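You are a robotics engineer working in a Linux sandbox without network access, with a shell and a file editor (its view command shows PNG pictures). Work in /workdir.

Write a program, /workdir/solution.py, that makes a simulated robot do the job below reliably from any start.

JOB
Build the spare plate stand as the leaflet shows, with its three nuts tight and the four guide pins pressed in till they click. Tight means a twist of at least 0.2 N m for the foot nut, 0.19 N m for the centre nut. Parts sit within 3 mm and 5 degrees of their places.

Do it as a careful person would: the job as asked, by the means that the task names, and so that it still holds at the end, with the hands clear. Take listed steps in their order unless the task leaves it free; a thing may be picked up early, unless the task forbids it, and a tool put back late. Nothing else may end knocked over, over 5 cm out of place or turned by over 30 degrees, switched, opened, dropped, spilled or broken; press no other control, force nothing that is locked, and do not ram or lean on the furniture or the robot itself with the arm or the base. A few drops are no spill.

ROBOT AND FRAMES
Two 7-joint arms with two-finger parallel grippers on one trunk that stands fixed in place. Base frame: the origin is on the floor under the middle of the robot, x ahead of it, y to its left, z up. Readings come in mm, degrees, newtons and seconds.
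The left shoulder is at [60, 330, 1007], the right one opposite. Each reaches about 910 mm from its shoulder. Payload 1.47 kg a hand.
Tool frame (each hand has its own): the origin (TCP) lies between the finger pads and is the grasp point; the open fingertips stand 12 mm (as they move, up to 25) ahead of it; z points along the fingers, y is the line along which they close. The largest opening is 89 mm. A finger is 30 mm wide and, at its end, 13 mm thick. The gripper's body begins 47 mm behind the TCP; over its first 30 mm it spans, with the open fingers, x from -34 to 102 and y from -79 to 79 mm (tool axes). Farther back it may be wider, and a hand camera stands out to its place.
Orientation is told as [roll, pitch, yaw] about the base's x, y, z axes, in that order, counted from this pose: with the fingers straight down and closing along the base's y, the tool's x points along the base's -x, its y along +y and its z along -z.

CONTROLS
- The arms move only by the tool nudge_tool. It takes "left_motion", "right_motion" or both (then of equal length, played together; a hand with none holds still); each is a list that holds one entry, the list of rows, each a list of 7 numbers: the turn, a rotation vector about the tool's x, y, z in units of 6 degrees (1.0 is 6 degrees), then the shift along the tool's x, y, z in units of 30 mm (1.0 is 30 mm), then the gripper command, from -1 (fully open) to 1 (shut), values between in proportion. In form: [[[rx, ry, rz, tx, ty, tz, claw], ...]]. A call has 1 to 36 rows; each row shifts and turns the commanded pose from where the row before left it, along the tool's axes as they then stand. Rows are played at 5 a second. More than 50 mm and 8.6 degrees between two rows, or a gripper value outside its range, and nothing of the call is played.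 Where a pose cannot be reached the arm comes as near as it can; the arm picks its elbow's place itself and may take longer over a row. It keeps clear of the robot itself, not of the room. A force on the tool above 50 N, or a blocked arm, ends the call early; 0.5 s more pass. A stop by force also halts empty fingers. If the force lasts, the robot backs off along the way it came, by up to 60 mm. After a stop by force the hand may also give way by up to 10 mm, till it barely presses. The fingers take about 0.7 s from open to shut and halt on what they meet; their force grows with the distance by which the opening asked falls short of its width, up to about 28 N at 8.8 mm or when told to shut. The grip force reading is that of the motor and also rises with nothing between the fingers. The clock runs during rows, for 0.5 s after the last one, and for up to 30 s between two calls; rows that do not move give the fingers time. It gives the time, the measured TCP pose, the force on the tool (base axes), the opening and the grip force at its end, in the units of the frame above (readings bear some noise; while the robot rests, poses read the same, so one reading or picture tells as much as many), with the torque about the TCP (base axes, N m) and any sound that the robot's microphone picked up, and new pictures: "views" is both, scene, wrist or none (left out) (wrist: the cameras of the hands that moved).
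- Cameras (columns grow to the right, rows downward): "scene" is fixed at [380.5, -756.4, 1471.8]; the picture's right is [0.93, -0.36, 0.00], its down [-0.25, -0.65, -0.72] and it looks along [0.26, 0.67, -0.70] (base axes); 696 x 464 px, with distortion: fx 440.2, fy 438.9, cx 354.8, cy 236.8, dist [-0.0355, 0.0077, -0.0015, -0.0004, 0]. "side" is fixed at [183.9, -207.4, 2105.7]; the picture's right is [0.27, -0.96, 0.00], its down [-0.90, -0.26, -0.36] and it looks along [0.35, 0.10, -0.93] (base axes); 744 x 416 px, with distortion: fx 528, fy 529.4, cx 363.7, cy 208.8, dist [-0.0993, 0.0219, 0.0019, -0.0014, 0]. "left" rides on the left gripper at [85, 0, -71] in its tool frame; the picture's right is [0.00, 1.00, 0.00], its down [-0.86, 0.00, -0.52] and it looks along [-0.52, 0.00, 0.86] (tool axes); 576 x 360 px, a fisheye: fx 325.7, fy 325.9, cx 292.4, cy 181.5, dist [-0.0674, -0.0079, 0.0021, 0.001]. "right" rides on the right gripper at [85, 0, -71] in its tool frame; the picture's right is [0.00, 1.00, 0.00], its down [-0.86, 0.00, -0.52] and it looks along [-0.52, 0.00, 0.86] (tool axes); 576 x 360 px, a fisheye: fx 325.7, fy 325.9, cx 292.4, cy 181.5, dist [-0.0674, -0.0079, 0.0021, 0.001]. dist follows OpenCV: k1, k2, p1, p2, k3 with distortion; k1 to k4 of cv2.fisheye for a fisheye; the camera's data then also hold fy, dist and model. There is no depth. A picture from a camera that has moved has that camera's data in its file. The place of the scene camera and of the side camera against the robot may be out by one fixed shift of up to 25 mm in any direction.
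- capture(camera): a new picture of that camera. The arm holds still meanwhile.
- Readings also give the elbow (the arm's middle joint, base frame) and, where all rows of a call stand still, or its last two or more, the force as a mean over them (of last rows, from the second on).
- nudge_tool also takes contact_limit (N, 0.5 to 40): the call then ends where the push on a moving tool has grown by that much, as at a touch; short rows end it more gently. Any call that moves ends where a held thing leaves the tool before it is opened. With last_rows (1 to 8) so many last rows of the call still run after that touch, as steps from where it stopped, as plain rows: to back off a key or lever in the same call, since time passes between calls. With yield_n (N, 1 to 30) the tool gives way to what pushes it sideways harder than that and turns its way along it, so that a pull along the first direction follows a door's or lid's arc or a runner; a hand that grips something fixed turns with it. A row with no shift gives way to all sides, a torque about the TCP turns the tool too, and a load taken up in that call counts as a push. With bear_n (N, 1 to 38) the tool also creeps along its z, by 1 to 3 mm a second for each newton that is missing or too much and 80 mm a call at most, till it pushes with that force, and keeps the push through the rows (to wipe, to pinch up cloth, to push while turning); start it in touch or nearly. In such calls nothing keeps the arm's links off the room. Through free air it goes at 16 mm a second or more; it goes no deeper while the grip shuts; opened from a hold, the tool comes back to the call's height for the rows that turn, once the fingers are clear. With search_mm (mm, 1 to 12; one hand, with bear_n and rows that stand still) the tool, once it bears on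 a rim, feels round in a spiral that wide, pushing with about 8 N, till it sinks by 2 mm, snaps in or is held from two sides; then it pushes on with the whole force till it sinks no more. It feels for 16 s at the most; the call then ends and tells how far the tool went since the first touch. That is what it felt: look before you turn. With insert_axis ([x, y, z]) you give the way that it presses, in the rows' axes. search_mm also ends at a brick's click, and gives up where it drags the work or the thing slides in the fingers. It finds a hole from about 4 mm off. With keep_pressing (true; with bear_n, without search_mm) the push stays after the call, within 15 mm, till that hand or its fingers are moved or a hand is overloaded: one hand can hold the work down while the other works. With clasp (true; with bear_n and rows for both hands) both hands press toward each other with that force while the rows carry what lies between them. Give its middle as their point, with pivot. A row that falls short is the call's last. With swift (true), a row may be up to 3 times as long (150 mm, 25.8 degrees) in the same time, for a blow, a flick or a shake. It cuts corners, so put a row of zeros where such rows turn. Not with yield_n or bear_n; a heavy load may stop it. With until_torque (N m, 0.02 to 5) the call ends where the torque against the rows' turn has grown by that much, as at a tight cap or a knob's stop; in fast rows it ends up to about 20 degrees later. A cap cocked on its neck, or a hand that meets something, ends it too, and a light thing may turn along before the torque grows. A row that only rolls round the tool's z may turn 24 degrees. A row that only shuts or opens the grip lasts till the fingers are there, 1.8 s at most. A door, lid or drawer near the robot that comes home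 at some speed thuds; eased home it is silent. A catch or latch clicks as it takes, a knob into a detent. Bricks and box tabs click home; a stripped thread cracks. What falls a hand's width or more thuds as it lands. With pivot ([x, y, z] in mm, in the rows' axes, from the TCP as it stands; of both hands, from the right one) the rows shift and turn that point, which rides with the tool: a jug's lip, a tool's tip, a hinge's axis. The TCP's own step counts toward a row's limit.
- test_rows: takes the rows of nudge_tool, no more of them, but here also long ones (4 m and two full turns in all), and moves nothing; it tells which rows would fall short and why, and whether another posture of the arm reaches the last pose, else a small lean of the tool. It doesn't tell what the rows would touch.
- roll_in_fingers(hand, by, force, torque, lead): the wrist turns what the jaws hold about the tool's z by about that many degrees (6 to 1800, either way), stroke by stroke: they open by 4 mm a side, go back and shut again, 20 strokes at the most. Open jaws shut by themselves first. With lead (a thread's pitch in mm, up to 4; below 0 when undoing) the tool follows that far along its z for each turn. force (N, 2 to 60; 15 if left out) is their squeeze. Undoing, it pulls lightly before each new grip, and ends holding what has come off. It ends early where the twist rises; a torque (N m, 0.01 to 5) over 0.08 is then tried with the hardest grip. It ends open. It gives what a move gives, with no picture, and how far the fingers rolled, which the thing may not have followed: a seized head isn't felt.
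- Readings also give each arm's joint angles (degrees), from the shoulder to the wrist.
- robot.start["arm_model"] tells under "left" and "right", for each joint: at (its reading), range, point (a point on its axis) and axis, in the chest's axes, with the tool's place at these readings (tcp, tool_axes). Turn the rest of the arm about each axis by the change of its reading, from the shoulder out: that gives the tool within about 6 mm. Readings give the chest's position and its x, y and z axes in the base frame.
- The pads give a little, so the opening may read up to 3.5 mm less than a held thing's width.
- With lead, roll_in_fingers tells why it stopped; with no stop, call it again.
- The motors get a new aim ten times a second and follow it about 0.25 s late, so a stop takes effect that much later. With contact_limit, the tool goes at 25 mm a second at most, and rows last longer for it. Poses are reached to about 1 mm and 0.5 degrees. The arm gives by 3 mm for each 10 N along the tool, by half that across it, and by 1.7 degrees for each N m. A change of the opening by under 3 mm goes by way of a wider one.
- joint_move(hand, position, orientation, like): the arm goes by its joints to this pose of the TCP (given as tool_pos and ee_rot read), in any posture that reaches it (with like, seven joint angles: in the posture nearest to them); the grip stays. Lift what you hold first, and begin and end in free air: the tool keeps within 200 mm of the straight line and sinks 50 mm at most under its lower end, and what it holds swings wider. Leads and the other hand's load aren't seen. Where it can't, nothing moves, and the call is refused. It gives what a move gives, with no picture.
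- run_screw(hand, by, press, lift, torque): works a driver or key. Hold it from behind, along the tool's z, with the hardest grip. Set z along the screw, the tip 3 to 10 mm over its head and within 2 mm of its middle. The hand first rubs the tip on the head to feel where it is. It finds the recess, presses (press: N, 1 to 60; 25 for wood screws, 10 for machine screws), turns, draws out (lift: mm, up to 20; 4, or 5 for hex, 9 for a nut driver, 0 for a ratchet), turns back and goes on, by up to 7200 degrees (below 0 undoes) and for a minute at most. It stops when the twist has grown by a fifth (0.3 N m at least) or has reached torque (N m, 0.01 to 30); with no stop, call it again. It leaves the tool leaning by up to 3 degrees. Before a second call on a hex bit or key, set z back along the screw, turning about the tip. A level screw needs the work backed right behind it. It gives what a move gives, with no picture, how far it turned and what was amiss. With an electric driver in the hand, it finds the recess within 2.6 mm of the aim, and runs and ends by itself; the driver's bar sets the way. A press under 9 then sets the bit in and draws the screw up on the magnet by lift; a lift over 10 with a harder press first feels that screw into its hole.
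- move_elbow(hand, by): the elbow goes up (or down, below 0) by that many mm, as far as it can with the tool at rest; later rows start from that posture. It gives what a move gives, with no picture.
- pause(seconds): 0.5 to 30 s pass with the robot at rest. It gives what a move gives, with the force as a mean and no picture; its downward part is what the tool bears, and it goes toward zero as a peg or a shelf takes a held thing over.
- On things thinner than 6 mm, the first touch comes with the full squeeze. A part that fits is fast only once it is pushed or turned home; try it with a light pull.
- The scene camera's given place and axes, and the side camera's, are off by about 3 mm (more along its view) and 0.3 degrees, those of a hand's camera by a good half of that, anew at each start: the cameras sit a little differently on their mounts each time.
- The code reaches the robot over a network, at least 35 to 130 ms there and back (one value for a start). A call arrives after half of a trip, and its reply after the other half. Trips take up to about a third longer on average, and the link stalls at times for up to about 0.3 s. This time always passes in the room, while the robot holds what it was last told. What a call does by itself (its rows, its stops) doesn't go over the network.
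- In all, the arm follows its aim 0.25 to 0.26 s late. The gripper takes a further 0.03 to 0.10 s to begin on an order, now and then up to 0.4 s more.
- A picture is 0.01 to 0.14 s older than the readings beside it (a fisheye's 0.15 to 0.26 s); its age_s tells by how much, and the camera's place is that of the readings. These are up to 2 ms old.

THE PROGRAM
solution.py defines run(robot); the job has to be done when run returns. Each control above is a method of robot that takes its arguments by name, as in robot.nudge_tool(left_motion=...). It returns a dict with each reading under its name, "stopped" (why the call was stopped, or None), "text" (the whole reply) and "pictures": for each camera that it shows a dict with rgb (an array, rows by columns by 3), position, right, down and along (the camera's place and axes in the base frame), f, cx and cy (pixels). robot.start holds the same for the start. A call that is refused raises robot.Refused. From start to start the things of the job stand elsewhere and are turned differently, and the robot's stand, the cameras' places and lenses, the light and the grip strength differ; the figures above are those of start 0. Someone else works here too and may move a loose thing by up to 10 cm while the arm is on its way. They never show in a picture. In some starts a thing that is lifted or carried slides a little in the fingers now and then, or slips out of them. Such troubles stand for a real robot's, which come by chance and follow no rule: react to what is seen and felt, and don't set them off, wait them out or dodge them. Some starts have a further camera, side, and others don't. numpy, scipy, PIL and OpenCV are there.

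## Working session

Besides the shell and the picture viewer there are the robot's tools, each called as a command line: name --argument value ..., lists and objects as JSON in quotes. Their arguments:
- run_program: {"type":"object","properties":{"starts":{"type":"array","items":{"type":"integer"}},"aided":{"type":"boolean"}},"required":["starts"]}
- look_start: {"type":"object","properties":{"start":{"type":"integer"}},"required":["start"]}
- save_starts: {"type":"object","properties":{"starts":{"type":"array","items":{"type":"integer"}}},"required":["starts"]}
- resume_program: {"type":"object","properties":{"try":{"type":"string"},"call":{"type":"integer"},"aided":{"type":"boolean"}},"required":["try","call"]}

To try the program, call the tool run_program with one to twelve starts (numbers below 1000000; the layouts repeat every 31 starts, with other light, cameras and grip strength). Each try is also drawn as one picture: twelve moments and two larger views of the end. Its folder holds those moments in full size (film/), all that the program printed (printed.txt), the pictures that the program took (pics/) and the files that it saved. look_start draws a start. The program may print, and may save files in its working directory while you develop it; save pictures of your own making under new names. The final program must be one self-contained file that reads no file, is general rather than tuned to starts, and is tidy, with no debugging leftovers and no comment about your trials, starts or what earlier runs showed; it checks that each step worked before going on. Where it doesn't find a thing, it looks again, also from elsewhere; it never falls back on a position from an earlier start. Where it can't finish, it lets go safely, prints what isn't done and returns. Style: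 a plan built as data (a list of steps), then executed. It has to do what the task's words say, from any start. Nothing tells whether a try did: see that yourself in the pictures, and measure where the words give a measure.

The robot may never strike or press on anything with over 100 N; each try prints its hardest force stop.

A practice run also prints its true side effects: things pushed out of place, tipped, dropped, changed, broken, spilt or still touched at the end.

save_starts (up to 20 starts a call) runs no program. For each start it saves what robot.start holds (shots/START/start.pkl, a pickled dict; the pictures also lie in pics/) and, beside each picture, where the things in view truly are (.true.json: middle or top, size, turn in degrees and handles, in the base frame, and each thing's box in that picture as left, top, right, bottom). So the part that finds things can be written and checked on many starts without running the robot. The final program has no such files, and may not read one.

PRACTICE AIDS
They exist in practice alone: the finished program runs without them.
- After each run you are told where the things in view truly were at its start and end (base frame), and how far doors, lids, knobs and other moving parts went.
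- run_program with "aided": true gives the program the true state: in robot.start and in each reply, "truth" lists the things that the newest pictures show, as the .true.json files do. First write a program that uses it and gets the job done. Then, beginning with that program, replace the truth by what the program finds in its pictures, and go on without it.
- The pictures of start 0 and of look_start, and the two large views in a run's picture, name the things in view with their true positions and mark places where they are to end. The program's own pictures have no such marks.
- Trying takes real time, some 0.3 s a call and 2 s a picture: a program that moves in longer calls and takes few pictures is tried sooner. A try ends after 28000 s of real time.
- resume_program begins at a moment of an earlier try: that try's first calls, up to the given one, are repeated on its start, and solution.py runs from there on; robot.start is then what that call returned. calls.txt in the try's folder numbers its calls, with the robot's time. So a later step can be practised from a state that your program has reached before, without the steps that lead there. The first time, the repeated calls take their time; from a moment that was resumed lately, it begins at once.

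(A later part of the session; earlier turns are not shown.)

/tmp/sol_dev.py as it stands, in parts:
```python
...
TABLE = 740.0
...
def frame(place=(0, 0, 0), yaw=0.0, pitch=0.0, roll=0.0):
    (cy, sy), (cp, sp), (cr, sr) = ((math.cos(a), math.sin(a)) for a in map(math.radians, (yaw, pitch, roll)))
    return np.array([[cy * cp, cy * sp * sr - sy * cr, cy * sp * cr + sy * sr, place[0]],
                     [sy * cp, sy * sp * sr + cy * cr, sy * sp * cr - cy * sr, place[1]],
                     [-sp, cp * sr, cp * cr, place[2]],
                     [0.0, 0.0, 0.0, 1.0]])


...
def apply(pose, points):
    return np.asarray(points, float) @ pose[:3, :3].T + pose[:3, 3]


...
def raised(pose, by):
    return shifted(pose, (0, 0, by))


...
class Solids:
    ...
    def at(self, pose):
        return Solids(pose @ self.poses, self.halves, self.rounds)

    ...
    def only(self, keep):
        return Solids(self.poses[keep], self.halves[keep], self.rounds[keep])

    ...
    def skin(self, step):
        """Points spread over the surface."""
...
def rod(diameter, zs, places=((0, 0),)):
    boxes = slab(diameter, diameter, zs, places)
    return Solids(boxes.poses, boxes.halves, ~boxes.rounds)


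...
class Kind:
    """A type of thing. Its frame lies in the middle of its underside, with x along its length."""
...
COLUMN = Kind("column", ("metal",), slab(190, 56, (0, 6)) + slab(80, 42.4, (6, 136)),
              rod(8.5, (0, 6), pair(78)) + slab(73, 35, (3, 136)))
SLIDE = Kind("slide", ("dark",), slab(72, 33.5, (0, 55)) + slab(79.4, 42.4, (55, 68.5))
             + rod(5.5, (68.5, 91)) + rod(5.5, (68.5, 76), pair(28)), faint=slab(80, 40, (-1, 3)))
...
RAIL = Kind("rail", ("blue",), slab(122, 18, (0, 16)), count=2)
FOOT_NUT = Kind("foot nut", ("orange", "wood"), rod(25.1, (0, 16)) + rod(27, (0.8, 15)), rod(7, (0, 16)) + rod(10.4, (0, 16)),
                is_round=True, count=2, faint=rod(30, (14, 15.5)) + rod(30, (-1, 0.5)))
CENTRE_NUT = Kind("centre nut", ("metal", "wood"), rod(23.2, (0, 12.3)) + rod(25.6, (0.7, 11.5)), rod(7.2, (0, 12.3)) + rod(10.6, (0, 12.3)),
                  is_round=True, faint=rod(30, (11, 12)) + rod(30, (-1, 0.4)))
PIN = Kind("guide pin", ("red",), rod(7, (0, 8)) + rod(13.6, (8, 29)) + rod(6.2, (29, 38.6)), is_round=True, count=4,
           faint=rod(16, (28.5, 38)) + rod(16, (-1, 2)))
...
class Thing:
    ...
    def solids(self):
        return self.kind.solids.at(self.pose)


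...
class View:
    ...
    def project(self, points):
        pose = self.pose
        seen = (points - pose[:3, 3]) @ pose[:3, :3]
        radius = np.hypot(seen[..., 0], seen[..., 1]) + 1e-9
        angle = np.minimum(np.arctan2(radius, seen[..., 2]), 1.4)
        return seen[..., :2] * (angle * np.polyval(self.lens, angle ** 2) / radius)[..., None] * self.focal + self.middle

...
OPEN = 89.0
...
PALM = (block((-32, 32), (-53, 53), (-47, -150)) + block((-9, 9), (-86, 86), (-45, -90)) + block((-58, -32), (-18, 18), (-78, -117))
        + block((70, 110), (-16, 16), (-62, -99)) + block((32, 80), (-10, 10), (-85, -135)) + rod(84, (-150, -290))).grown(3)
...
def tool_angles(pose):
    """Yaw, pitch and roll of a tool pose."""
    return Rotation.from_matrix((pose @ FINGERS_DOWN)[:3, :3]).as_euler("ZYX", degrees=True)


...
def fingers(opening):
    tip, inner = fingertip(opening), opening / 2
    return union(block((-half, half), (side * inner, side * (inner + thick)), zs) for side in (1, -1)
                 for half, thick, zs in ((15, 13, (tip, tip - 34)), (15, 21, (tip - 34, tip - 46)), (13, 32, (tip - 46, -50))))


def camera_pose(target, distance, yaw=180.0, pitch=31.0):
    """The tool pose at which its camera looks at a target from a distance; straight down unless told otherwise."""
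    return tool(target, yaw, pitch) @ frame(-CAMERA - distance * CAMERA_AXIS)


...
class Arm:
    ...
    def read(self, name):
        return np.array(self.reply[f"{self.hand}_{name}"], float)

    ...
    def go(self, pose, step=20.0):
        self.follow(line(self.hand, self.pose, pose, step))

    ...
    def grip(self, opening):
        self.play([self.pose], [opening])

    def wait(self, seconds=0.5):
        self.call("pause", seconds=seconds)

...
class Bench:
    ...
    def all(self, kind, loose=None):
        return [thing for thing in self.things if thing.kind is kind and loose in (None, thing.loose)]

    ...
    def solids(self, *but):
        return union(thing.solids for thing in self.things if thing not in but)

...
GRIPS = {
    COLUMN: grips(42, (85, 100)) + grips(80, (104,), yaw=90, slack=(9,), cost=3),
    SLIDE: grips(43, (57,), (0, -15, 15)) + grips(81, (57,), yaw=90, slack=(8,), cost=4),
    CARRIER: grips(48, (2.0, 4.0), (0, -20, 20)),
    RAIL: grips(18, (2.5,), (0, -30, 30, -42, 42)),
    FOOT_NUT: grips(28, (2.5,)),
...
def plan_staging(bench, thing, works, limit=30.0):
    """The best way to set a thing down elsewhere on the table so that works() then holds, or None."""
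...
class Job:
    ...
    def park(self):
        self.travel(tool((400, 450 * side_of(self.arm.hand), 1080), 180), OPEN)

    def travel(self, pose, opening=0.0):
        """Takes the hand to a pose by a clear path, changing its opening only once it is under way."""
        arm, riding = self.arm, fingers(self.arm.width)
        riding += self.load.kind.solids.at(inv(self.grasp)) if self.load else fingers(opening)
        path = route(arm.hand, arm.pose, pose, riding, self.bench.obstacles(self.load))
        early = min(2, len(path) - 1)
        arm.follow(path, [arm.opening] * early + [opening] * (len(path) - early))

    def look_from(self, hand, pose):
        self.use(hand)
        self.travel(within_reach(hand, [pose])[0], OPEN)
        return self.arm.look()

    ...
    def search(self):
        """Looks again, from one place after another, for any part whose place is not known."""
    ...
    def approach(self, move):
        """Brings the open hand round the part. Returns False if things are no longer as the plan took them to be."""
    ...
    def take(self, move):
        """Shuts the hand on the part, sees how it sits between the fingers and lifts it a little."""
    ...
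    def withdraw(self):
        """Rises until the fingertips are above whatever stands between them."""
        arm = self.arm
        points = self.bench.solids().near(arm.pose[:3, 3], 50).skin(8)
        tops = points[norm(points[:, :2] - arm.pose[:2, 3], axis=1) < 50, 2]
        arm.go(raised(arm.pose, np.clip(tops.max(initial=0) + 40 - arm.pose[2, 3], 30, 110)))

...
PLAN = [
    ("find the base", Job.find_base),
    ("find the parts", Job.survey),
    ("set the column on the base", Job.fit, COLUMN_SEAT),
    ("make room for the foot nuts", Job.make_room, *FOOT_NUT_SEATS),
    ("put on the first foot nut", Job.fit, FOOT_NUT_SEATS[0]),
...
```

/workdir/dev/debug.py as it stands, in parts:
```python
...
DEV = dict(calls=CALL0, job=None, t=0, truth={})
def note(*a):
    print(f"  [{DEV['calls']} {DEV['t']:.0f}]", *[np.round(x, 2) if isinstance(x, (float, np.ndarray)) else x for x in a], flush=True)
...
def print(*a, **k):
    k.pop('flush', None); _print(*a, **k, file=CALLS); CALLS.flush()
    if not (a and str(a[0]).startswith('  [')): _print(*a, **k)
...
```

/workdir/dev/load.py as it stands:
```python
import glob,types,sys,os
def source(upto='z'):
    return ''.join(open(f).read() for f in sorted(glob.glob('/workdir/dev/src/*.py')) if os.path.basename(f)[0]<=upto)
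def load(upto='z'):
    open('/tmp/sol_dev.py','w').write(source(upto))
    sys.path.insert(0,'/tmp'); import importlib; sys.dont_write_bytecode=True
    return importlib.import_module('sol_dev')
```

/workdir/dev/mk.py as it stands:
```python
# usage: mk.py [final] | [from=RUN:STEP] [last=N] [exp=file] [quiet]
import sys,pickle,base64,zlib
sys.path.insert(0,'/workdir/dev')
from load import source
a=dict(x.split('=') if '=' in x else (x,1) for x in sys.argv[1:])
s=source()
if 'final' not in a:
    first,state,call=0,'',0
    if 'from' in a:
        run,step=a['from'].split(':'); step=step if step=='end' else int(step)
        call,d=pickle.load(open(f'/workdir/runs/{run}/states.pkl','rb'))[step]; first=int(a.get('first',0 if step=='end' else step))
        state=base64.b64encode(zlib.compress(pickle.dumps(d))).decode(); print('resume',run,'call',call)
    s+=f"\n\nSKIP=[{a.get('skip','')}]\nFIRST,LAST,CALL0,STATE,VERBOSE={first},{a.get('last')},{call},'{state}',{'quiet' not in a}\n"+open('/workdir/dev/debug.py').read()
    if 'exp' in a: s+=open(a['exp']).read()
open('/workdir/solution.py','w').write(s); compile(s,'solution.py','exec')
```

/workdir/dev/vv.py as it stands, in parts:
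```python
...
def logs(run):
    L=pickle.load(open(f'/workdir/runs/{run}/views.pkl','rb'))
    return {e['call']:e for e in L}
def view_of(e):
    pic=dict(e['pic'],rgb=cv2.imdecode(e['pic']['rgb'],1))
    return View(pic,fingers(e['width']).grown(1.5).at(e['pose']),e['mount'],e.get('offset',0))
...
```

```bash
cd /workdir; cat > dev/x5.py <<'E'

def mess(job, kind, pitch, roll, leans=None):
    keep = GRIPS[kind]
    if leans: GRIPS[kind] = [g for g in keep if leans[0] <= tool_angles(g.pose)[1] <= leans[1]]
    try:
        for _ in range(3):
            job.search()
            moves = [plan_staging(job.bench, t, lambda: True) for t in job.bench.all(kind, True)]
            m = min(filter(None, moves), key=lambda m: m.cost)
            if job.approach(m): break
    finally: GRIPS[kind] = keep
    job.take(m); arm = job.arm
    top = raised(m.goal, 120) @ job.grasp; job.travel(top)
    c = frame(apply(top @ inv(job.grasp), (0, 0, kind.height / 2)), tool_angles(top)[0])
    P = c @ frame(pitch=pitch, roll=roll) @ inv(c) @ top
    riding = PALM + fingers(60 if kind.height < 50 else 89) + kind.solids.at(inv(job.grasp))
    P = raised(P, TABLE + 4 - riding.at(P).skin(8)[:, 2].min())
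    arm.go(raised(P, top[2, 3] - P[2, 3] + 10)); arm.go(P); arm.grip(60 if kind.height < 50 else 89); arm.wait(1)
    arm.go(raised(arm.pose, 120)); t = job.load; job.load = None; job.bench.things.remove(t); kind.count -= 1
    where = np.append(m.goal[:2, 3], TABLE)
    job.bench.room += rod(2 * kind.height + 40, (TABLE, TABLE + 30), [where[:2]]); job.bench.things.append(Thing(Kind('x', (), rod(kind.height + kind.radius, (0, 20))), frame(where), False))
    for off in ((0, 110, 0), (0, -110, 0), (-100, 0, 0)):
        job.look_from(arm.hand, camera_pose(where + off, 290))
    note('MESS', kind.name, where, [(t['centre'], t['yaw'], t['tilt']) for t in DEV['truth'] or [] if t['name'].split()[-1] == kind.name.split()[-1] and norm(t['centre'][:2] - where[:2]) < 120])
def EXPERIMENT(robot):
    job = Job(robot)
    for st in PLAN[:2]: st[1](job)
    job.bench.review = lambda view: []
    for a in ((PIN, 35, 0), (RAIL, 0, 62), (FOOT_NUT, 85, 0, (-40, -30)), (CENTRE_NUT, 85, 0, (-40, -30)), (PIN, 0, 35), (SLIDE, 0, 38), (COLUMN, 0, -48), (RAIL, 0, -75)):
        try: mess(job, *a)
        except Exception as e:
            print(a[0].name, repr(e)[:100])
            if job.load: job.arm.grip(OPEN); job.bench.things.remove(job.load); job.load.kind.count -= 1; job.load = None
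            job.withdraw()
    job.park(); job.bench.things = [t for t in job.bench.things if t.kind.name != 'x']; job.bench.room = job.bench.room.only(np.arange(len(job.bench.room.poses)) < 2)
E
python dev/mk.py exp=dev/x5.py quiet
```

```text
(no output)
```

run_program --starts '[5,12]' --aided true

```text
start 5: the program ran to its end; ended at 406 s after 224 calls; force stops 0; side effects: ps nut on the floor; picture: runs/023_start5/film.png
truly, at the start (base frame, mm): stand column middle [804.0, 143.0, 808.0], turned -78.0 degrees; stand slide middle [598.0, 270.0, 785.0], turned -107.0 degrees; nest carrier middle [620.0, -165.0, 760.0], turned -90.0 degrees; nest rail middle [580.0, 467.0, 748.0], turned 104.0 degrees; nest rail middle [662.0, 459.0, 748.0], turned -105.0 degrees; foot nut middle [660.0, 352.0, 748.0], turned -77.0 degrees; foot nut middle [516.0, 49.0, 748.0], turned -135.0 degrees; centre nut middle [713.0, 241.0, 746.0], turned 170.0 degrees; guide pin middle [723.0, -136.0, 759.0], turned 97.0 degrees; guide pin middle [700.0, -293.0, 759.0], turned -53.0 degrees; guide pin middle [556.0, -265.0, 759.0], turned -24.0 degrees; guide pin middle [605.0, -413.0, 759.0], turned 55.0 degrees; stand base middle [630.0, 75.0, 757.0], turned -90.0 degrees; wooden rest middle [620.0, -165.0, 746.0], turned -90.0 degrees
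truly, at the end (base frame, mm): stand column middle [844.0, 104.0, 765.0], turned -30.0 degrees; stand slide middle [549.0, 514.0, 761.0], turned -150.0 degrees; nest carrier middle [620.0, -165.0, 760.0], turned -90.0 degrees; nest rail middle [799.0, 277.0, 748.0], turned 34.0 degrees; nest rail middle [630.0, 394.0, 748.0], turned -103.0 degrees; foot nut middle [660.0, 352.0, 748.0], turned -77.0 degrees; foot nut middle [515.0, 51.0, 748.0], turned -134.0 degrees; centre nut middle [-324.0, -678.0, 6.0], turned -119.0 degrees; guide pin middle [723.0, -136.0, 759.0], turned 97.0 degrees; guide pin middle [533.0, -2.0, 747.0], turned -92.0 degrees; guide pin middle [556.0, -265.0, 759.0], turned -24.0 degrees; guide pin middle [556.0, 102.0, 747.0], turned 7.0 degrees; parts holder middle [630.0, -330.0, 748.0], turned -90.0 degrees; tin lid middle [530.0, 688.0, 757.0], turned -90.0 degrees
foot nut ValueError('min() iterable argument is empty')
rail ValueError('min() iterable argument is empty')
END call 224 t 406 real 569 cpu 86

start 12: the program ran to its end; ended at 410 s after 240 calls; force stops 0; side effects: none; picture: runs/023_start12/film.png
truly, at the start (base frame, mm): stand column middle [800.0, 260.0, 808.0], turned -5.0 degrees; stand slide middle [576.0, 161.0, 785.0], turned 87.0 degrees; nest carrier middle [596.0, -240.0, 760.0], turned 84.0 degrees; nest rail middle [471.0, 281.0, 748.0], turned 85.0 degrees; nest rail middle [608.0, 283.0, 748.0], turned -76.0 degrees; foot nut middle [745.0, 132.0, 748.0], turned 73.0 degrees; foot nut middle [688.0, 29.0, 748.0], turned -108.0 degrees; centre nut middle [837.0, 1.0, 746.0], turned 28.0 degrees; guide pin middle [499.0, -227.0, 759.0], turned 5.0 degrees; guide pin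 middle [602.0, -349.0, 759.0], turned -136.0 degrees; guide pin middle [494.0, -475.0, 759.0], turned 38.0 degrees; guide pin middle [697.0, -215.0, 759.0], turned 66.0 degrees; wooden rest middle [570.0, -258.0, 746.0], turned -98.0 degrees; stand base middle [580.0, -25.0, 757.0], turned -90.0 degrees; parts holder middle [580.0, -430.0, 748.0], turned -90.0 degrees; leaflet middle [821.0, -323.0, 873.0], turned -90.0 degrees
truly, at the end (base frame, mm): stand column middle [795.0, 234.0, 765.0], turned -1.0 degrees; stand slide middle [734.0, 10.0, 761.0], turned 152.0 degrees; nest carrier middle [596.0, -240.0, 760.0], turned 84.0 degrees; nest rail middle [618.0, 267.0, 748.0], turned 161.0 degrees; nest rail middle [599.0, 309.0, 749.0], turned 6.0 degrees; foot nut middle [745.0, 132.0, 748.0], turned 73.0 degrees; foot nut middle [500.0, -60.0, 754.0], turned -135.0 degrees; centre nut middle [837.0, 1.0, 746.0], turned 28.0 degrees; guide pin middle [499.0, -227.0, 759.0], turned 5.0 degrees; guide pin middle [602.0, -349.0, 759.0], turned -136.0 degrees; guide pin middle [486.0, 130.0, 747.0], turned 136.0 degrees; guide pin middle [488.0, -2.0, 747.0], turned 22.0 degrees; tin lid middle [480.0, 588.0, 757.0], turned -90.0 degrees; parts holder middle [580.0, -430.0, 748.0], turned -90.0 degrees; wooden rest middle [570.0, -258.0, 746.0], turned -98.0 degrees
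centre nut ValueError('min() iterable argument is empty')
END call 240 t 410 real 553 cpu 59
```

```bash
cd /workdir; grep -h MESS runs/023_start*/trace.txt | cut -c1-200; cat > /tmp/z.py <<'E'
import sys,re; sys.argv=['x']
exec(open('/workdir/dev/vv.py').read())
ims=[]
for run in ('023_start5','023_start12'):
    L=logs(run)
    for l in open(f'/workdir/runs/{run}/trace.txt'):
        m=re.match(r'  \[(\d+) \d+\] MESS ([a-z ]+) \[.*?\] \[\((\[.*?\])',l)
        if not m: continue
        cs=sorted(c for c in L if c<=int(m[1]))[-3:]
        for c in cs:
            e=L[c]; v=view_of(e); im=cv2.imdecode(e['pic']['rgb'],1)[...,::-1]
            r={'guide pin':32,'rail':75,'slide':80,'column':120}.get(m[2],25)
            x,y=v.project(np.array([eval(m[3])]))[0].astype(int)+200; im=cv2.copyMakeBorder(im,200,200,200,200,0)
            ims.append(cv2.resize(im[y-r:y+r,x-r:x+r],(280,280),interpolation=cv2.INTER_CUBIC))
rows=[np.hstack(ims[i:i+6]+[ims[0]*0]*(6-len(ims[i:i+6]))) for i in range(0,len(ims),6)]
cv2.imwrite('/tmp/a.png',np.vstack(rows))
E
OMP_NUM_THREADS=1 python /tmp/z.py
```

```text
  [73 147] MESS guide pin [491.4 137.4 740. ] [([486.0, 130.0, 747.0], 136.0, 90)]
  [101 194] MESS rail [598.83 304.83 740.  ] [([599.0, 309.0, 749.0], 6.0, 90)]
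  [128 238] MESS foot nut [ 494.75 -179.25  740.  ] [([500.0, -60.0, 754.0], -135.0, 90)]
  [157 288] MESS guide pin [491.4  -2.6 740. ] [([488.0, -2.0, 747.0], 22.0, 90)]
  [185 332] MESS slide [730.5  -3.5 740. ] [([734.0, 10.0, 761.0], 152.0, 85)]
  [212 368] MESS column [797.52 283.52 740.  ] [([795.0, 234.0, 765.0], -1.0, 93)]
  [239 407] MESS rail [598.83 184.83 740.  ] [([618.0, 267.0, 748.0], 161.0, 0)]
  [73 138] MESS guide pin [539.4  -2.6 740. ] [([533.0, -2.0, 747.0], -92.0, 90)]
  [107 195] MESS rail [786.83 344.83 740.  ] [([814.0, 261.0, 752.0], 45.0, 174)]
  [138 248] MESS centre nut [ 542.4 -159.6  740. ] []
  [166 303] MESS guide pin [539.4 137.4 740. ] [([556.0, 102.0, 747.0], 7.0, 90)]
  [194 344] MESS slide [558.5 496.5 740. ] [([549.0, 514.0, 761.0], -150.0, 85)]
  [222 385] MESS column [865.52 143.52 740.  ] [([844.0, 104.0, 765.0], -30.0, 93)]
```

View /tmp/a.png

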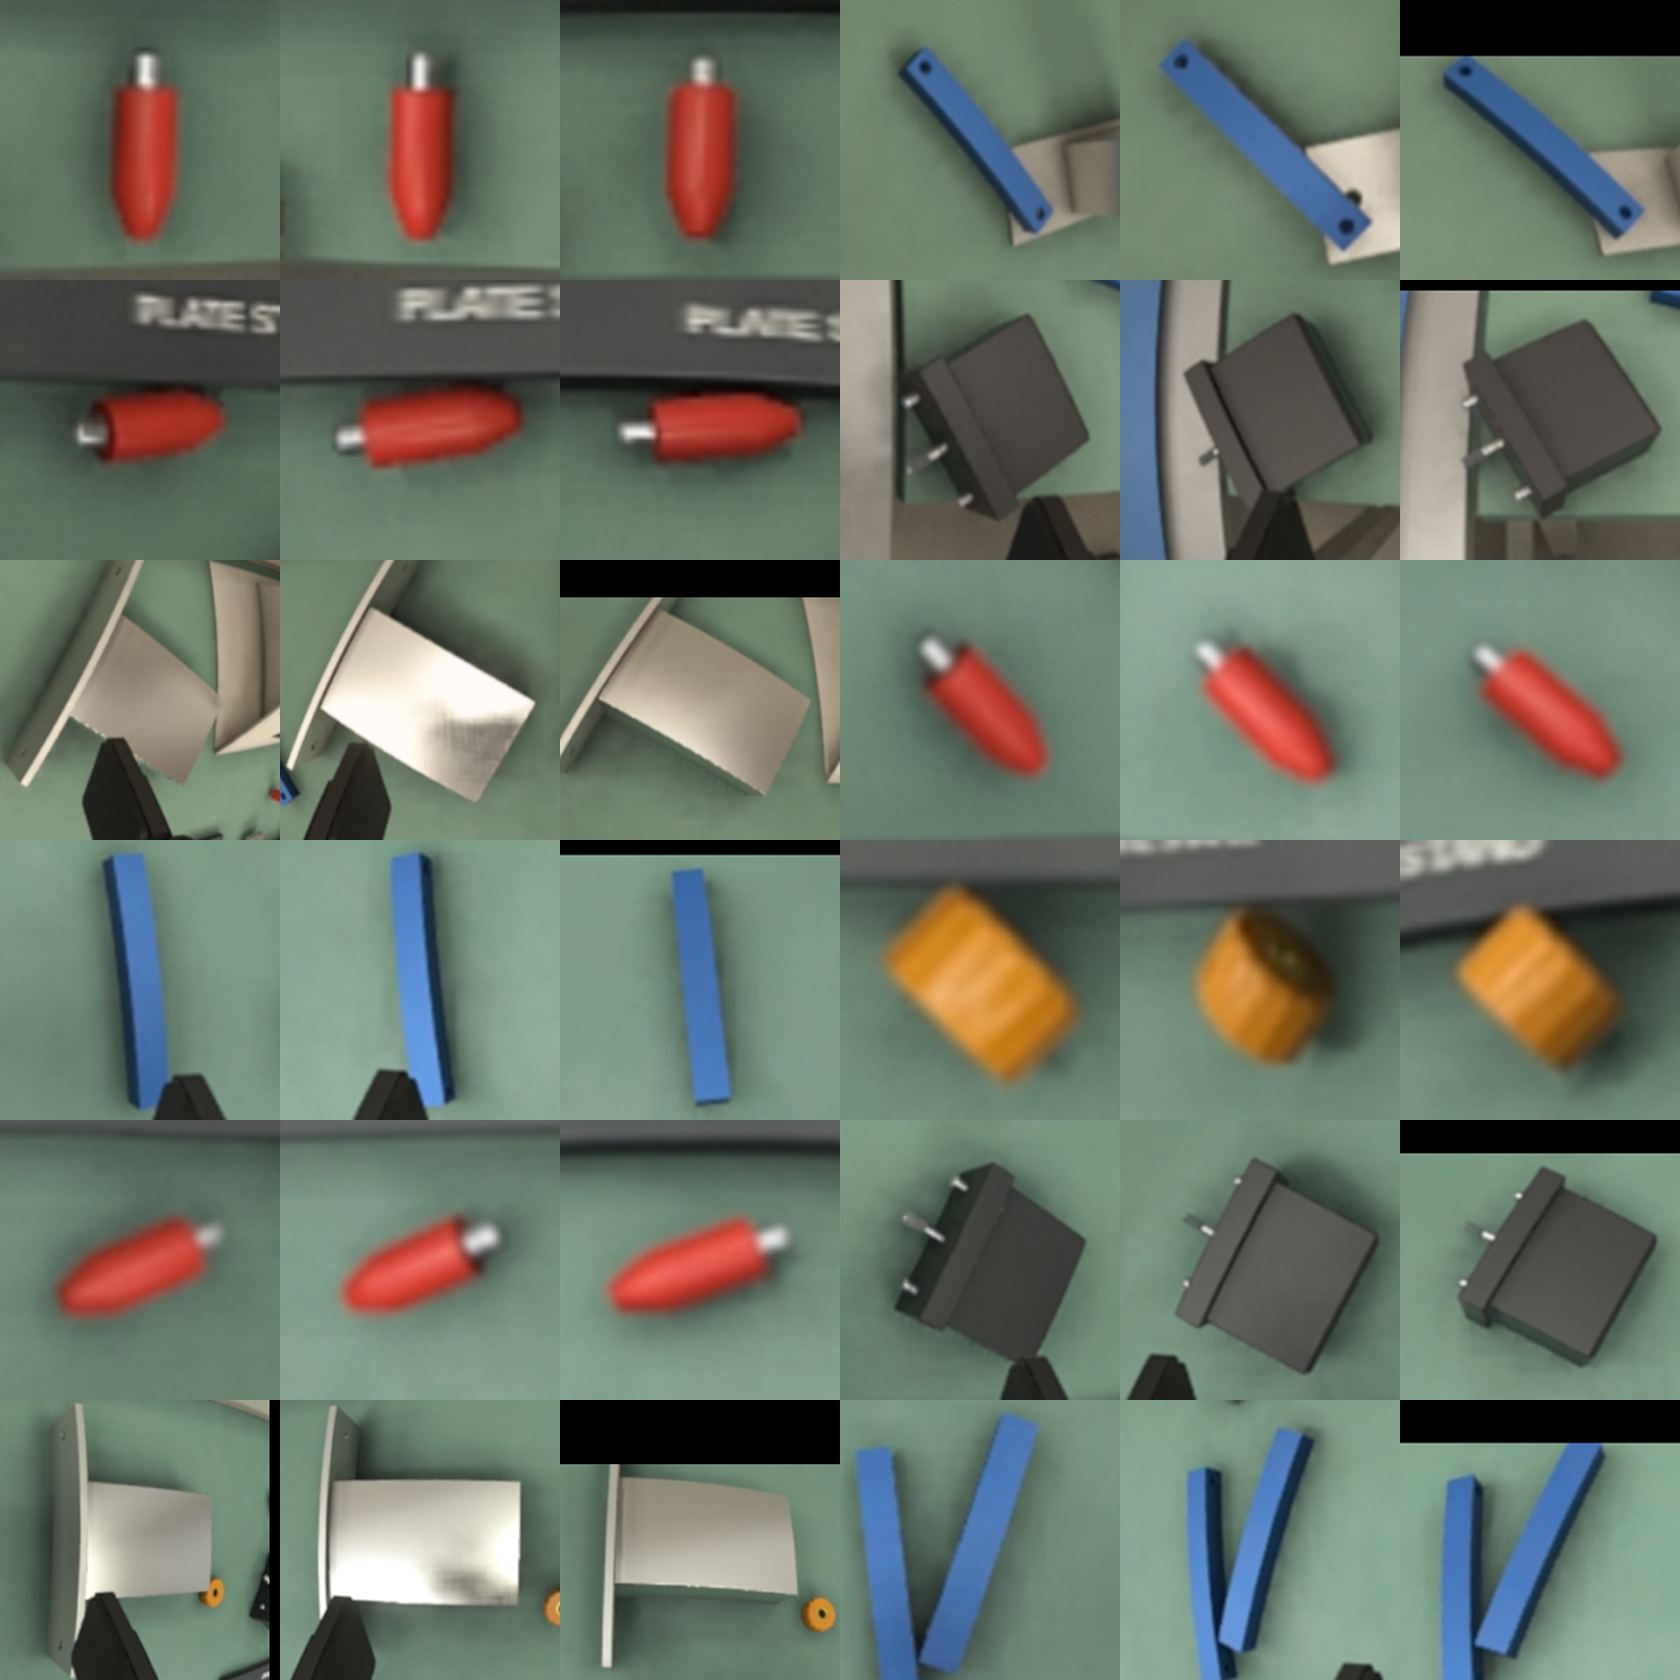

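```bash
cd /workdir; sed -n '/STEP 10/,/does not go/p' runs/021_start7/trace.txt | grep -E "height|load|plan|sight" | cut -c1-170 | head -24; for r in runs/021*; do grep -A1 "take rail" $r/trace.txt | grep -o " w[0-9.]* [0-9.]*" | tr '\n' ' '; done; echo; for r in runs/021* runs/020*; do awk '/STEP/{s=$4} /height/{ if(s!=p){printf " |%s:",s; p=s} printf " %s",$4} END{print ""}' $r/trace.txt | cut -c1-200; done
```

```text
  [136 211] plan fit left centre nut [772.14  -5.36 740.     0.     0.     0.  ] lean 25.0 cost 2.22 goal [580.41 -24.77 912.  ] cpu 0.07
  [140 222] plan fit left centre nut [772.57  -5.18 740.     0.     0.     0.  ] lean 25.0 cost 2.22 goal [580.41 -24.77 912.  ] cpu 0.06
  [157 240] load centre nut change [ 0.03 -0.19  1.01 -0.03  0.   -0.03] sup 0.87 mid [579.4  -24.98 955.48] ([579.0, -26.0, 955.0], -5.0, 1)
  [157 240] fit take_aim sight_stand column [580.12 -24.43 753.     0.01  -0.01  89.49] change [ 0.29  0.96  0.   -0.   -0.   -0.32] sup 1.0
  [160 242] load centre nut change [-0.04 -0.06  0.63 -0.02  0.02 -0.01] sup 0.88 mid [581.14 -23.37 940.6 ] ([581.0, -24.0, 941.0], -5.0, 1)
  [160 242] fit take_aim sight_stand column [580.27 -24.54 753.     0.01  -0.01  89.49] change [ 0.16 -0.11  0.    0.    0.    0.  ] sup 0.99
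  [164 247] height 7.64
  [165 248] height 7.64
  [170 252] load centre nut change [-0.03 -0.11  0.66 -0.04  0.01 -0.02] sup 0.83 mid [580.44 -24.51 940.02] ([580.0, -25.0, 940.0], -5.0, 1)
  [170 252] fit take_aim sight_stand column [580.14 -24.44 753.     0.01  -0.01  89.57] change [-0.14  0.1   0.   -0.   -0.    0.08] sup 1.0
  [174 256] height 7.58
  [175 257] height 7.58
  [180 261] load centre nut change [ 0.02 -0.3   1.04 -0.04  0.   -0.05] sup 0.84 mid [580.39 -24.02 940.  ] ([580.0, -25.0, 939.0], -6.0, 1)
  [180 261] fit take_aim sight_stand column [580.18 -23.8  753.     0.01  -0.01  89.67] change [ 0.05  0.64  0.   -0.   -0.    0.1 ] sup 1.0
  [182 264] height 7.96
  [183 265] height 7.97
  [188 270] load centre nut change [ 0.   -0.19  0.59 -0.03  0.   -0.03] sup 0.9 mid [580.26 -22.71 940.66] ([580.0, -23.0, 940.0], -6.0, 1)
  [188 270] fit take_aim sight_stand column [580.18 -23.53 753.     0.01  -0.01  89.74] change [-0.    0.27  0.    0.    0.    0.06] sup 1.0
  [192 274] height 13.61
  [196 277] load centre nut change [ 0.01 -0.14  0.56 -0.03 -0.   -0.02] sup 0.86 mid [581.98 -22.53 940.52] ([582.0, -23.0, 940.0], -6.0, 1)
  [196 277] fit take_aim sight_stand column [580.32 -23.55 753.     0.01  -0.01  89.73] change [ 0.14 -0.03 -0.   -0.   -0.   -0.01] sup 1.0
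  [200 281] height 12.19
  [204 284] load centre nut change [ 1.02 -0.18 -0.04 -0.07 -3.83 -0.07] sup 0.82 mid [581.56 -22.04 939.31] ([581.0, -23.0, 940.0], -6.0, 7)
  [204 284] fit take_aim sight_stand column [580.33 -23.48 753.     0.01  -0.01  89.74] change [0.01 0.07 0.   0.   0.   0.01] sup 1.0
 w18.0 24.8  w17.9 25.2  w18.0 28.1  w17.8 27.6  w18.1 28.2  w17.8 27.6  w18.0 28.2  w18.1 27.9  w17.9 27.7 
 |2: 14.81 -0.29 |8: 47.67 -0.13 |9: 17.96 6.73 0.63 |10: 11.3 6.95 6.85 |12: 1.41 0.51 |13: 1.52 0.87 |14: 7.27 5.11 2.71
 |2: 14.06 -0.14 |8: 48.01 0.11 |9: 15.74 0.84 |10: 6.71 6.51 |12: 1.38 0.43 |13: 1.13 1.03 |14: 7.07 7.44 7.48 7.49 6.97 5.41 2.97 7.0 6.98 6.08 6.77 6.09 5.75 7.4 7.67 6.5 8.85 7.57 7.93 6.38 6.79 6
 |2: 14.23 -0.47 |8: 49.1 -0.4 |9: 15.83 0.83 |10: 6.53 6.53 |12: 2.91 1.56 1.36 |13: 0.59 |14: 7.92 7.63 8.1 7.91 8.05 7.74 6.5 7.83 7.61 7.89 6.91 7.01 7.96 6.41 2.04 7.77 4.27 3.87 7.45 7.88 8.06 7
 |2: 15.62 -0.19
 |2: 13.04 -0.06 |8: 46.84 -0.06 |9: 15.59 -0.41 |10: 10.95 6.92 7.02 |12: -0.31 |13: 4.59 4.91 5.86 5.74 -0.58 |14: 6.69 7.07 6.92 6.78 6.01 7.85 6.63 6.82 6.65 7.09 7.28 6.89 6.95 7.41 7.39 7.5 6.99
 |2: 15.46 0.16 |8: 53.79 48.77 0.57 |9: 15.59 0.79 |10: 7.64 7.64 7.58 7.58 7.96 7.97 13.61 12.19 12.81 7.55 7.46 7.51 7.54 9.46 7.68 7.71 7.59 7.42 7.06 6.88 |12: 0.42
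 |2: 14.37 -0.13 |4: 14.7 9.0 6.5 |6: 9.21 5.91 |8: 52.98 46.94 0.04
 |2: 13.08 0.68 |4: 8.04 5.84 |6: 8.63 6.53 |8: 47.63 0.73
 |2: 13.89 -0.61 |4: 13.06 8.2 6.0 |6: 7.98 4.99 |8: 47.88 -0.31
 |2: 14.45 -0.15 |4: 9.25 6.15 |6: 7.63 5.73
 |2: 13.09 0.39 |4: 6.73 |6: 12.61 7.39 5.89 |8: 52.5 52.1 47.49 0.09
 |2: 14.73 0.13 |4: 12.85 8.92 6.03 |6: 6.29 |8: 48.95 0.35
```

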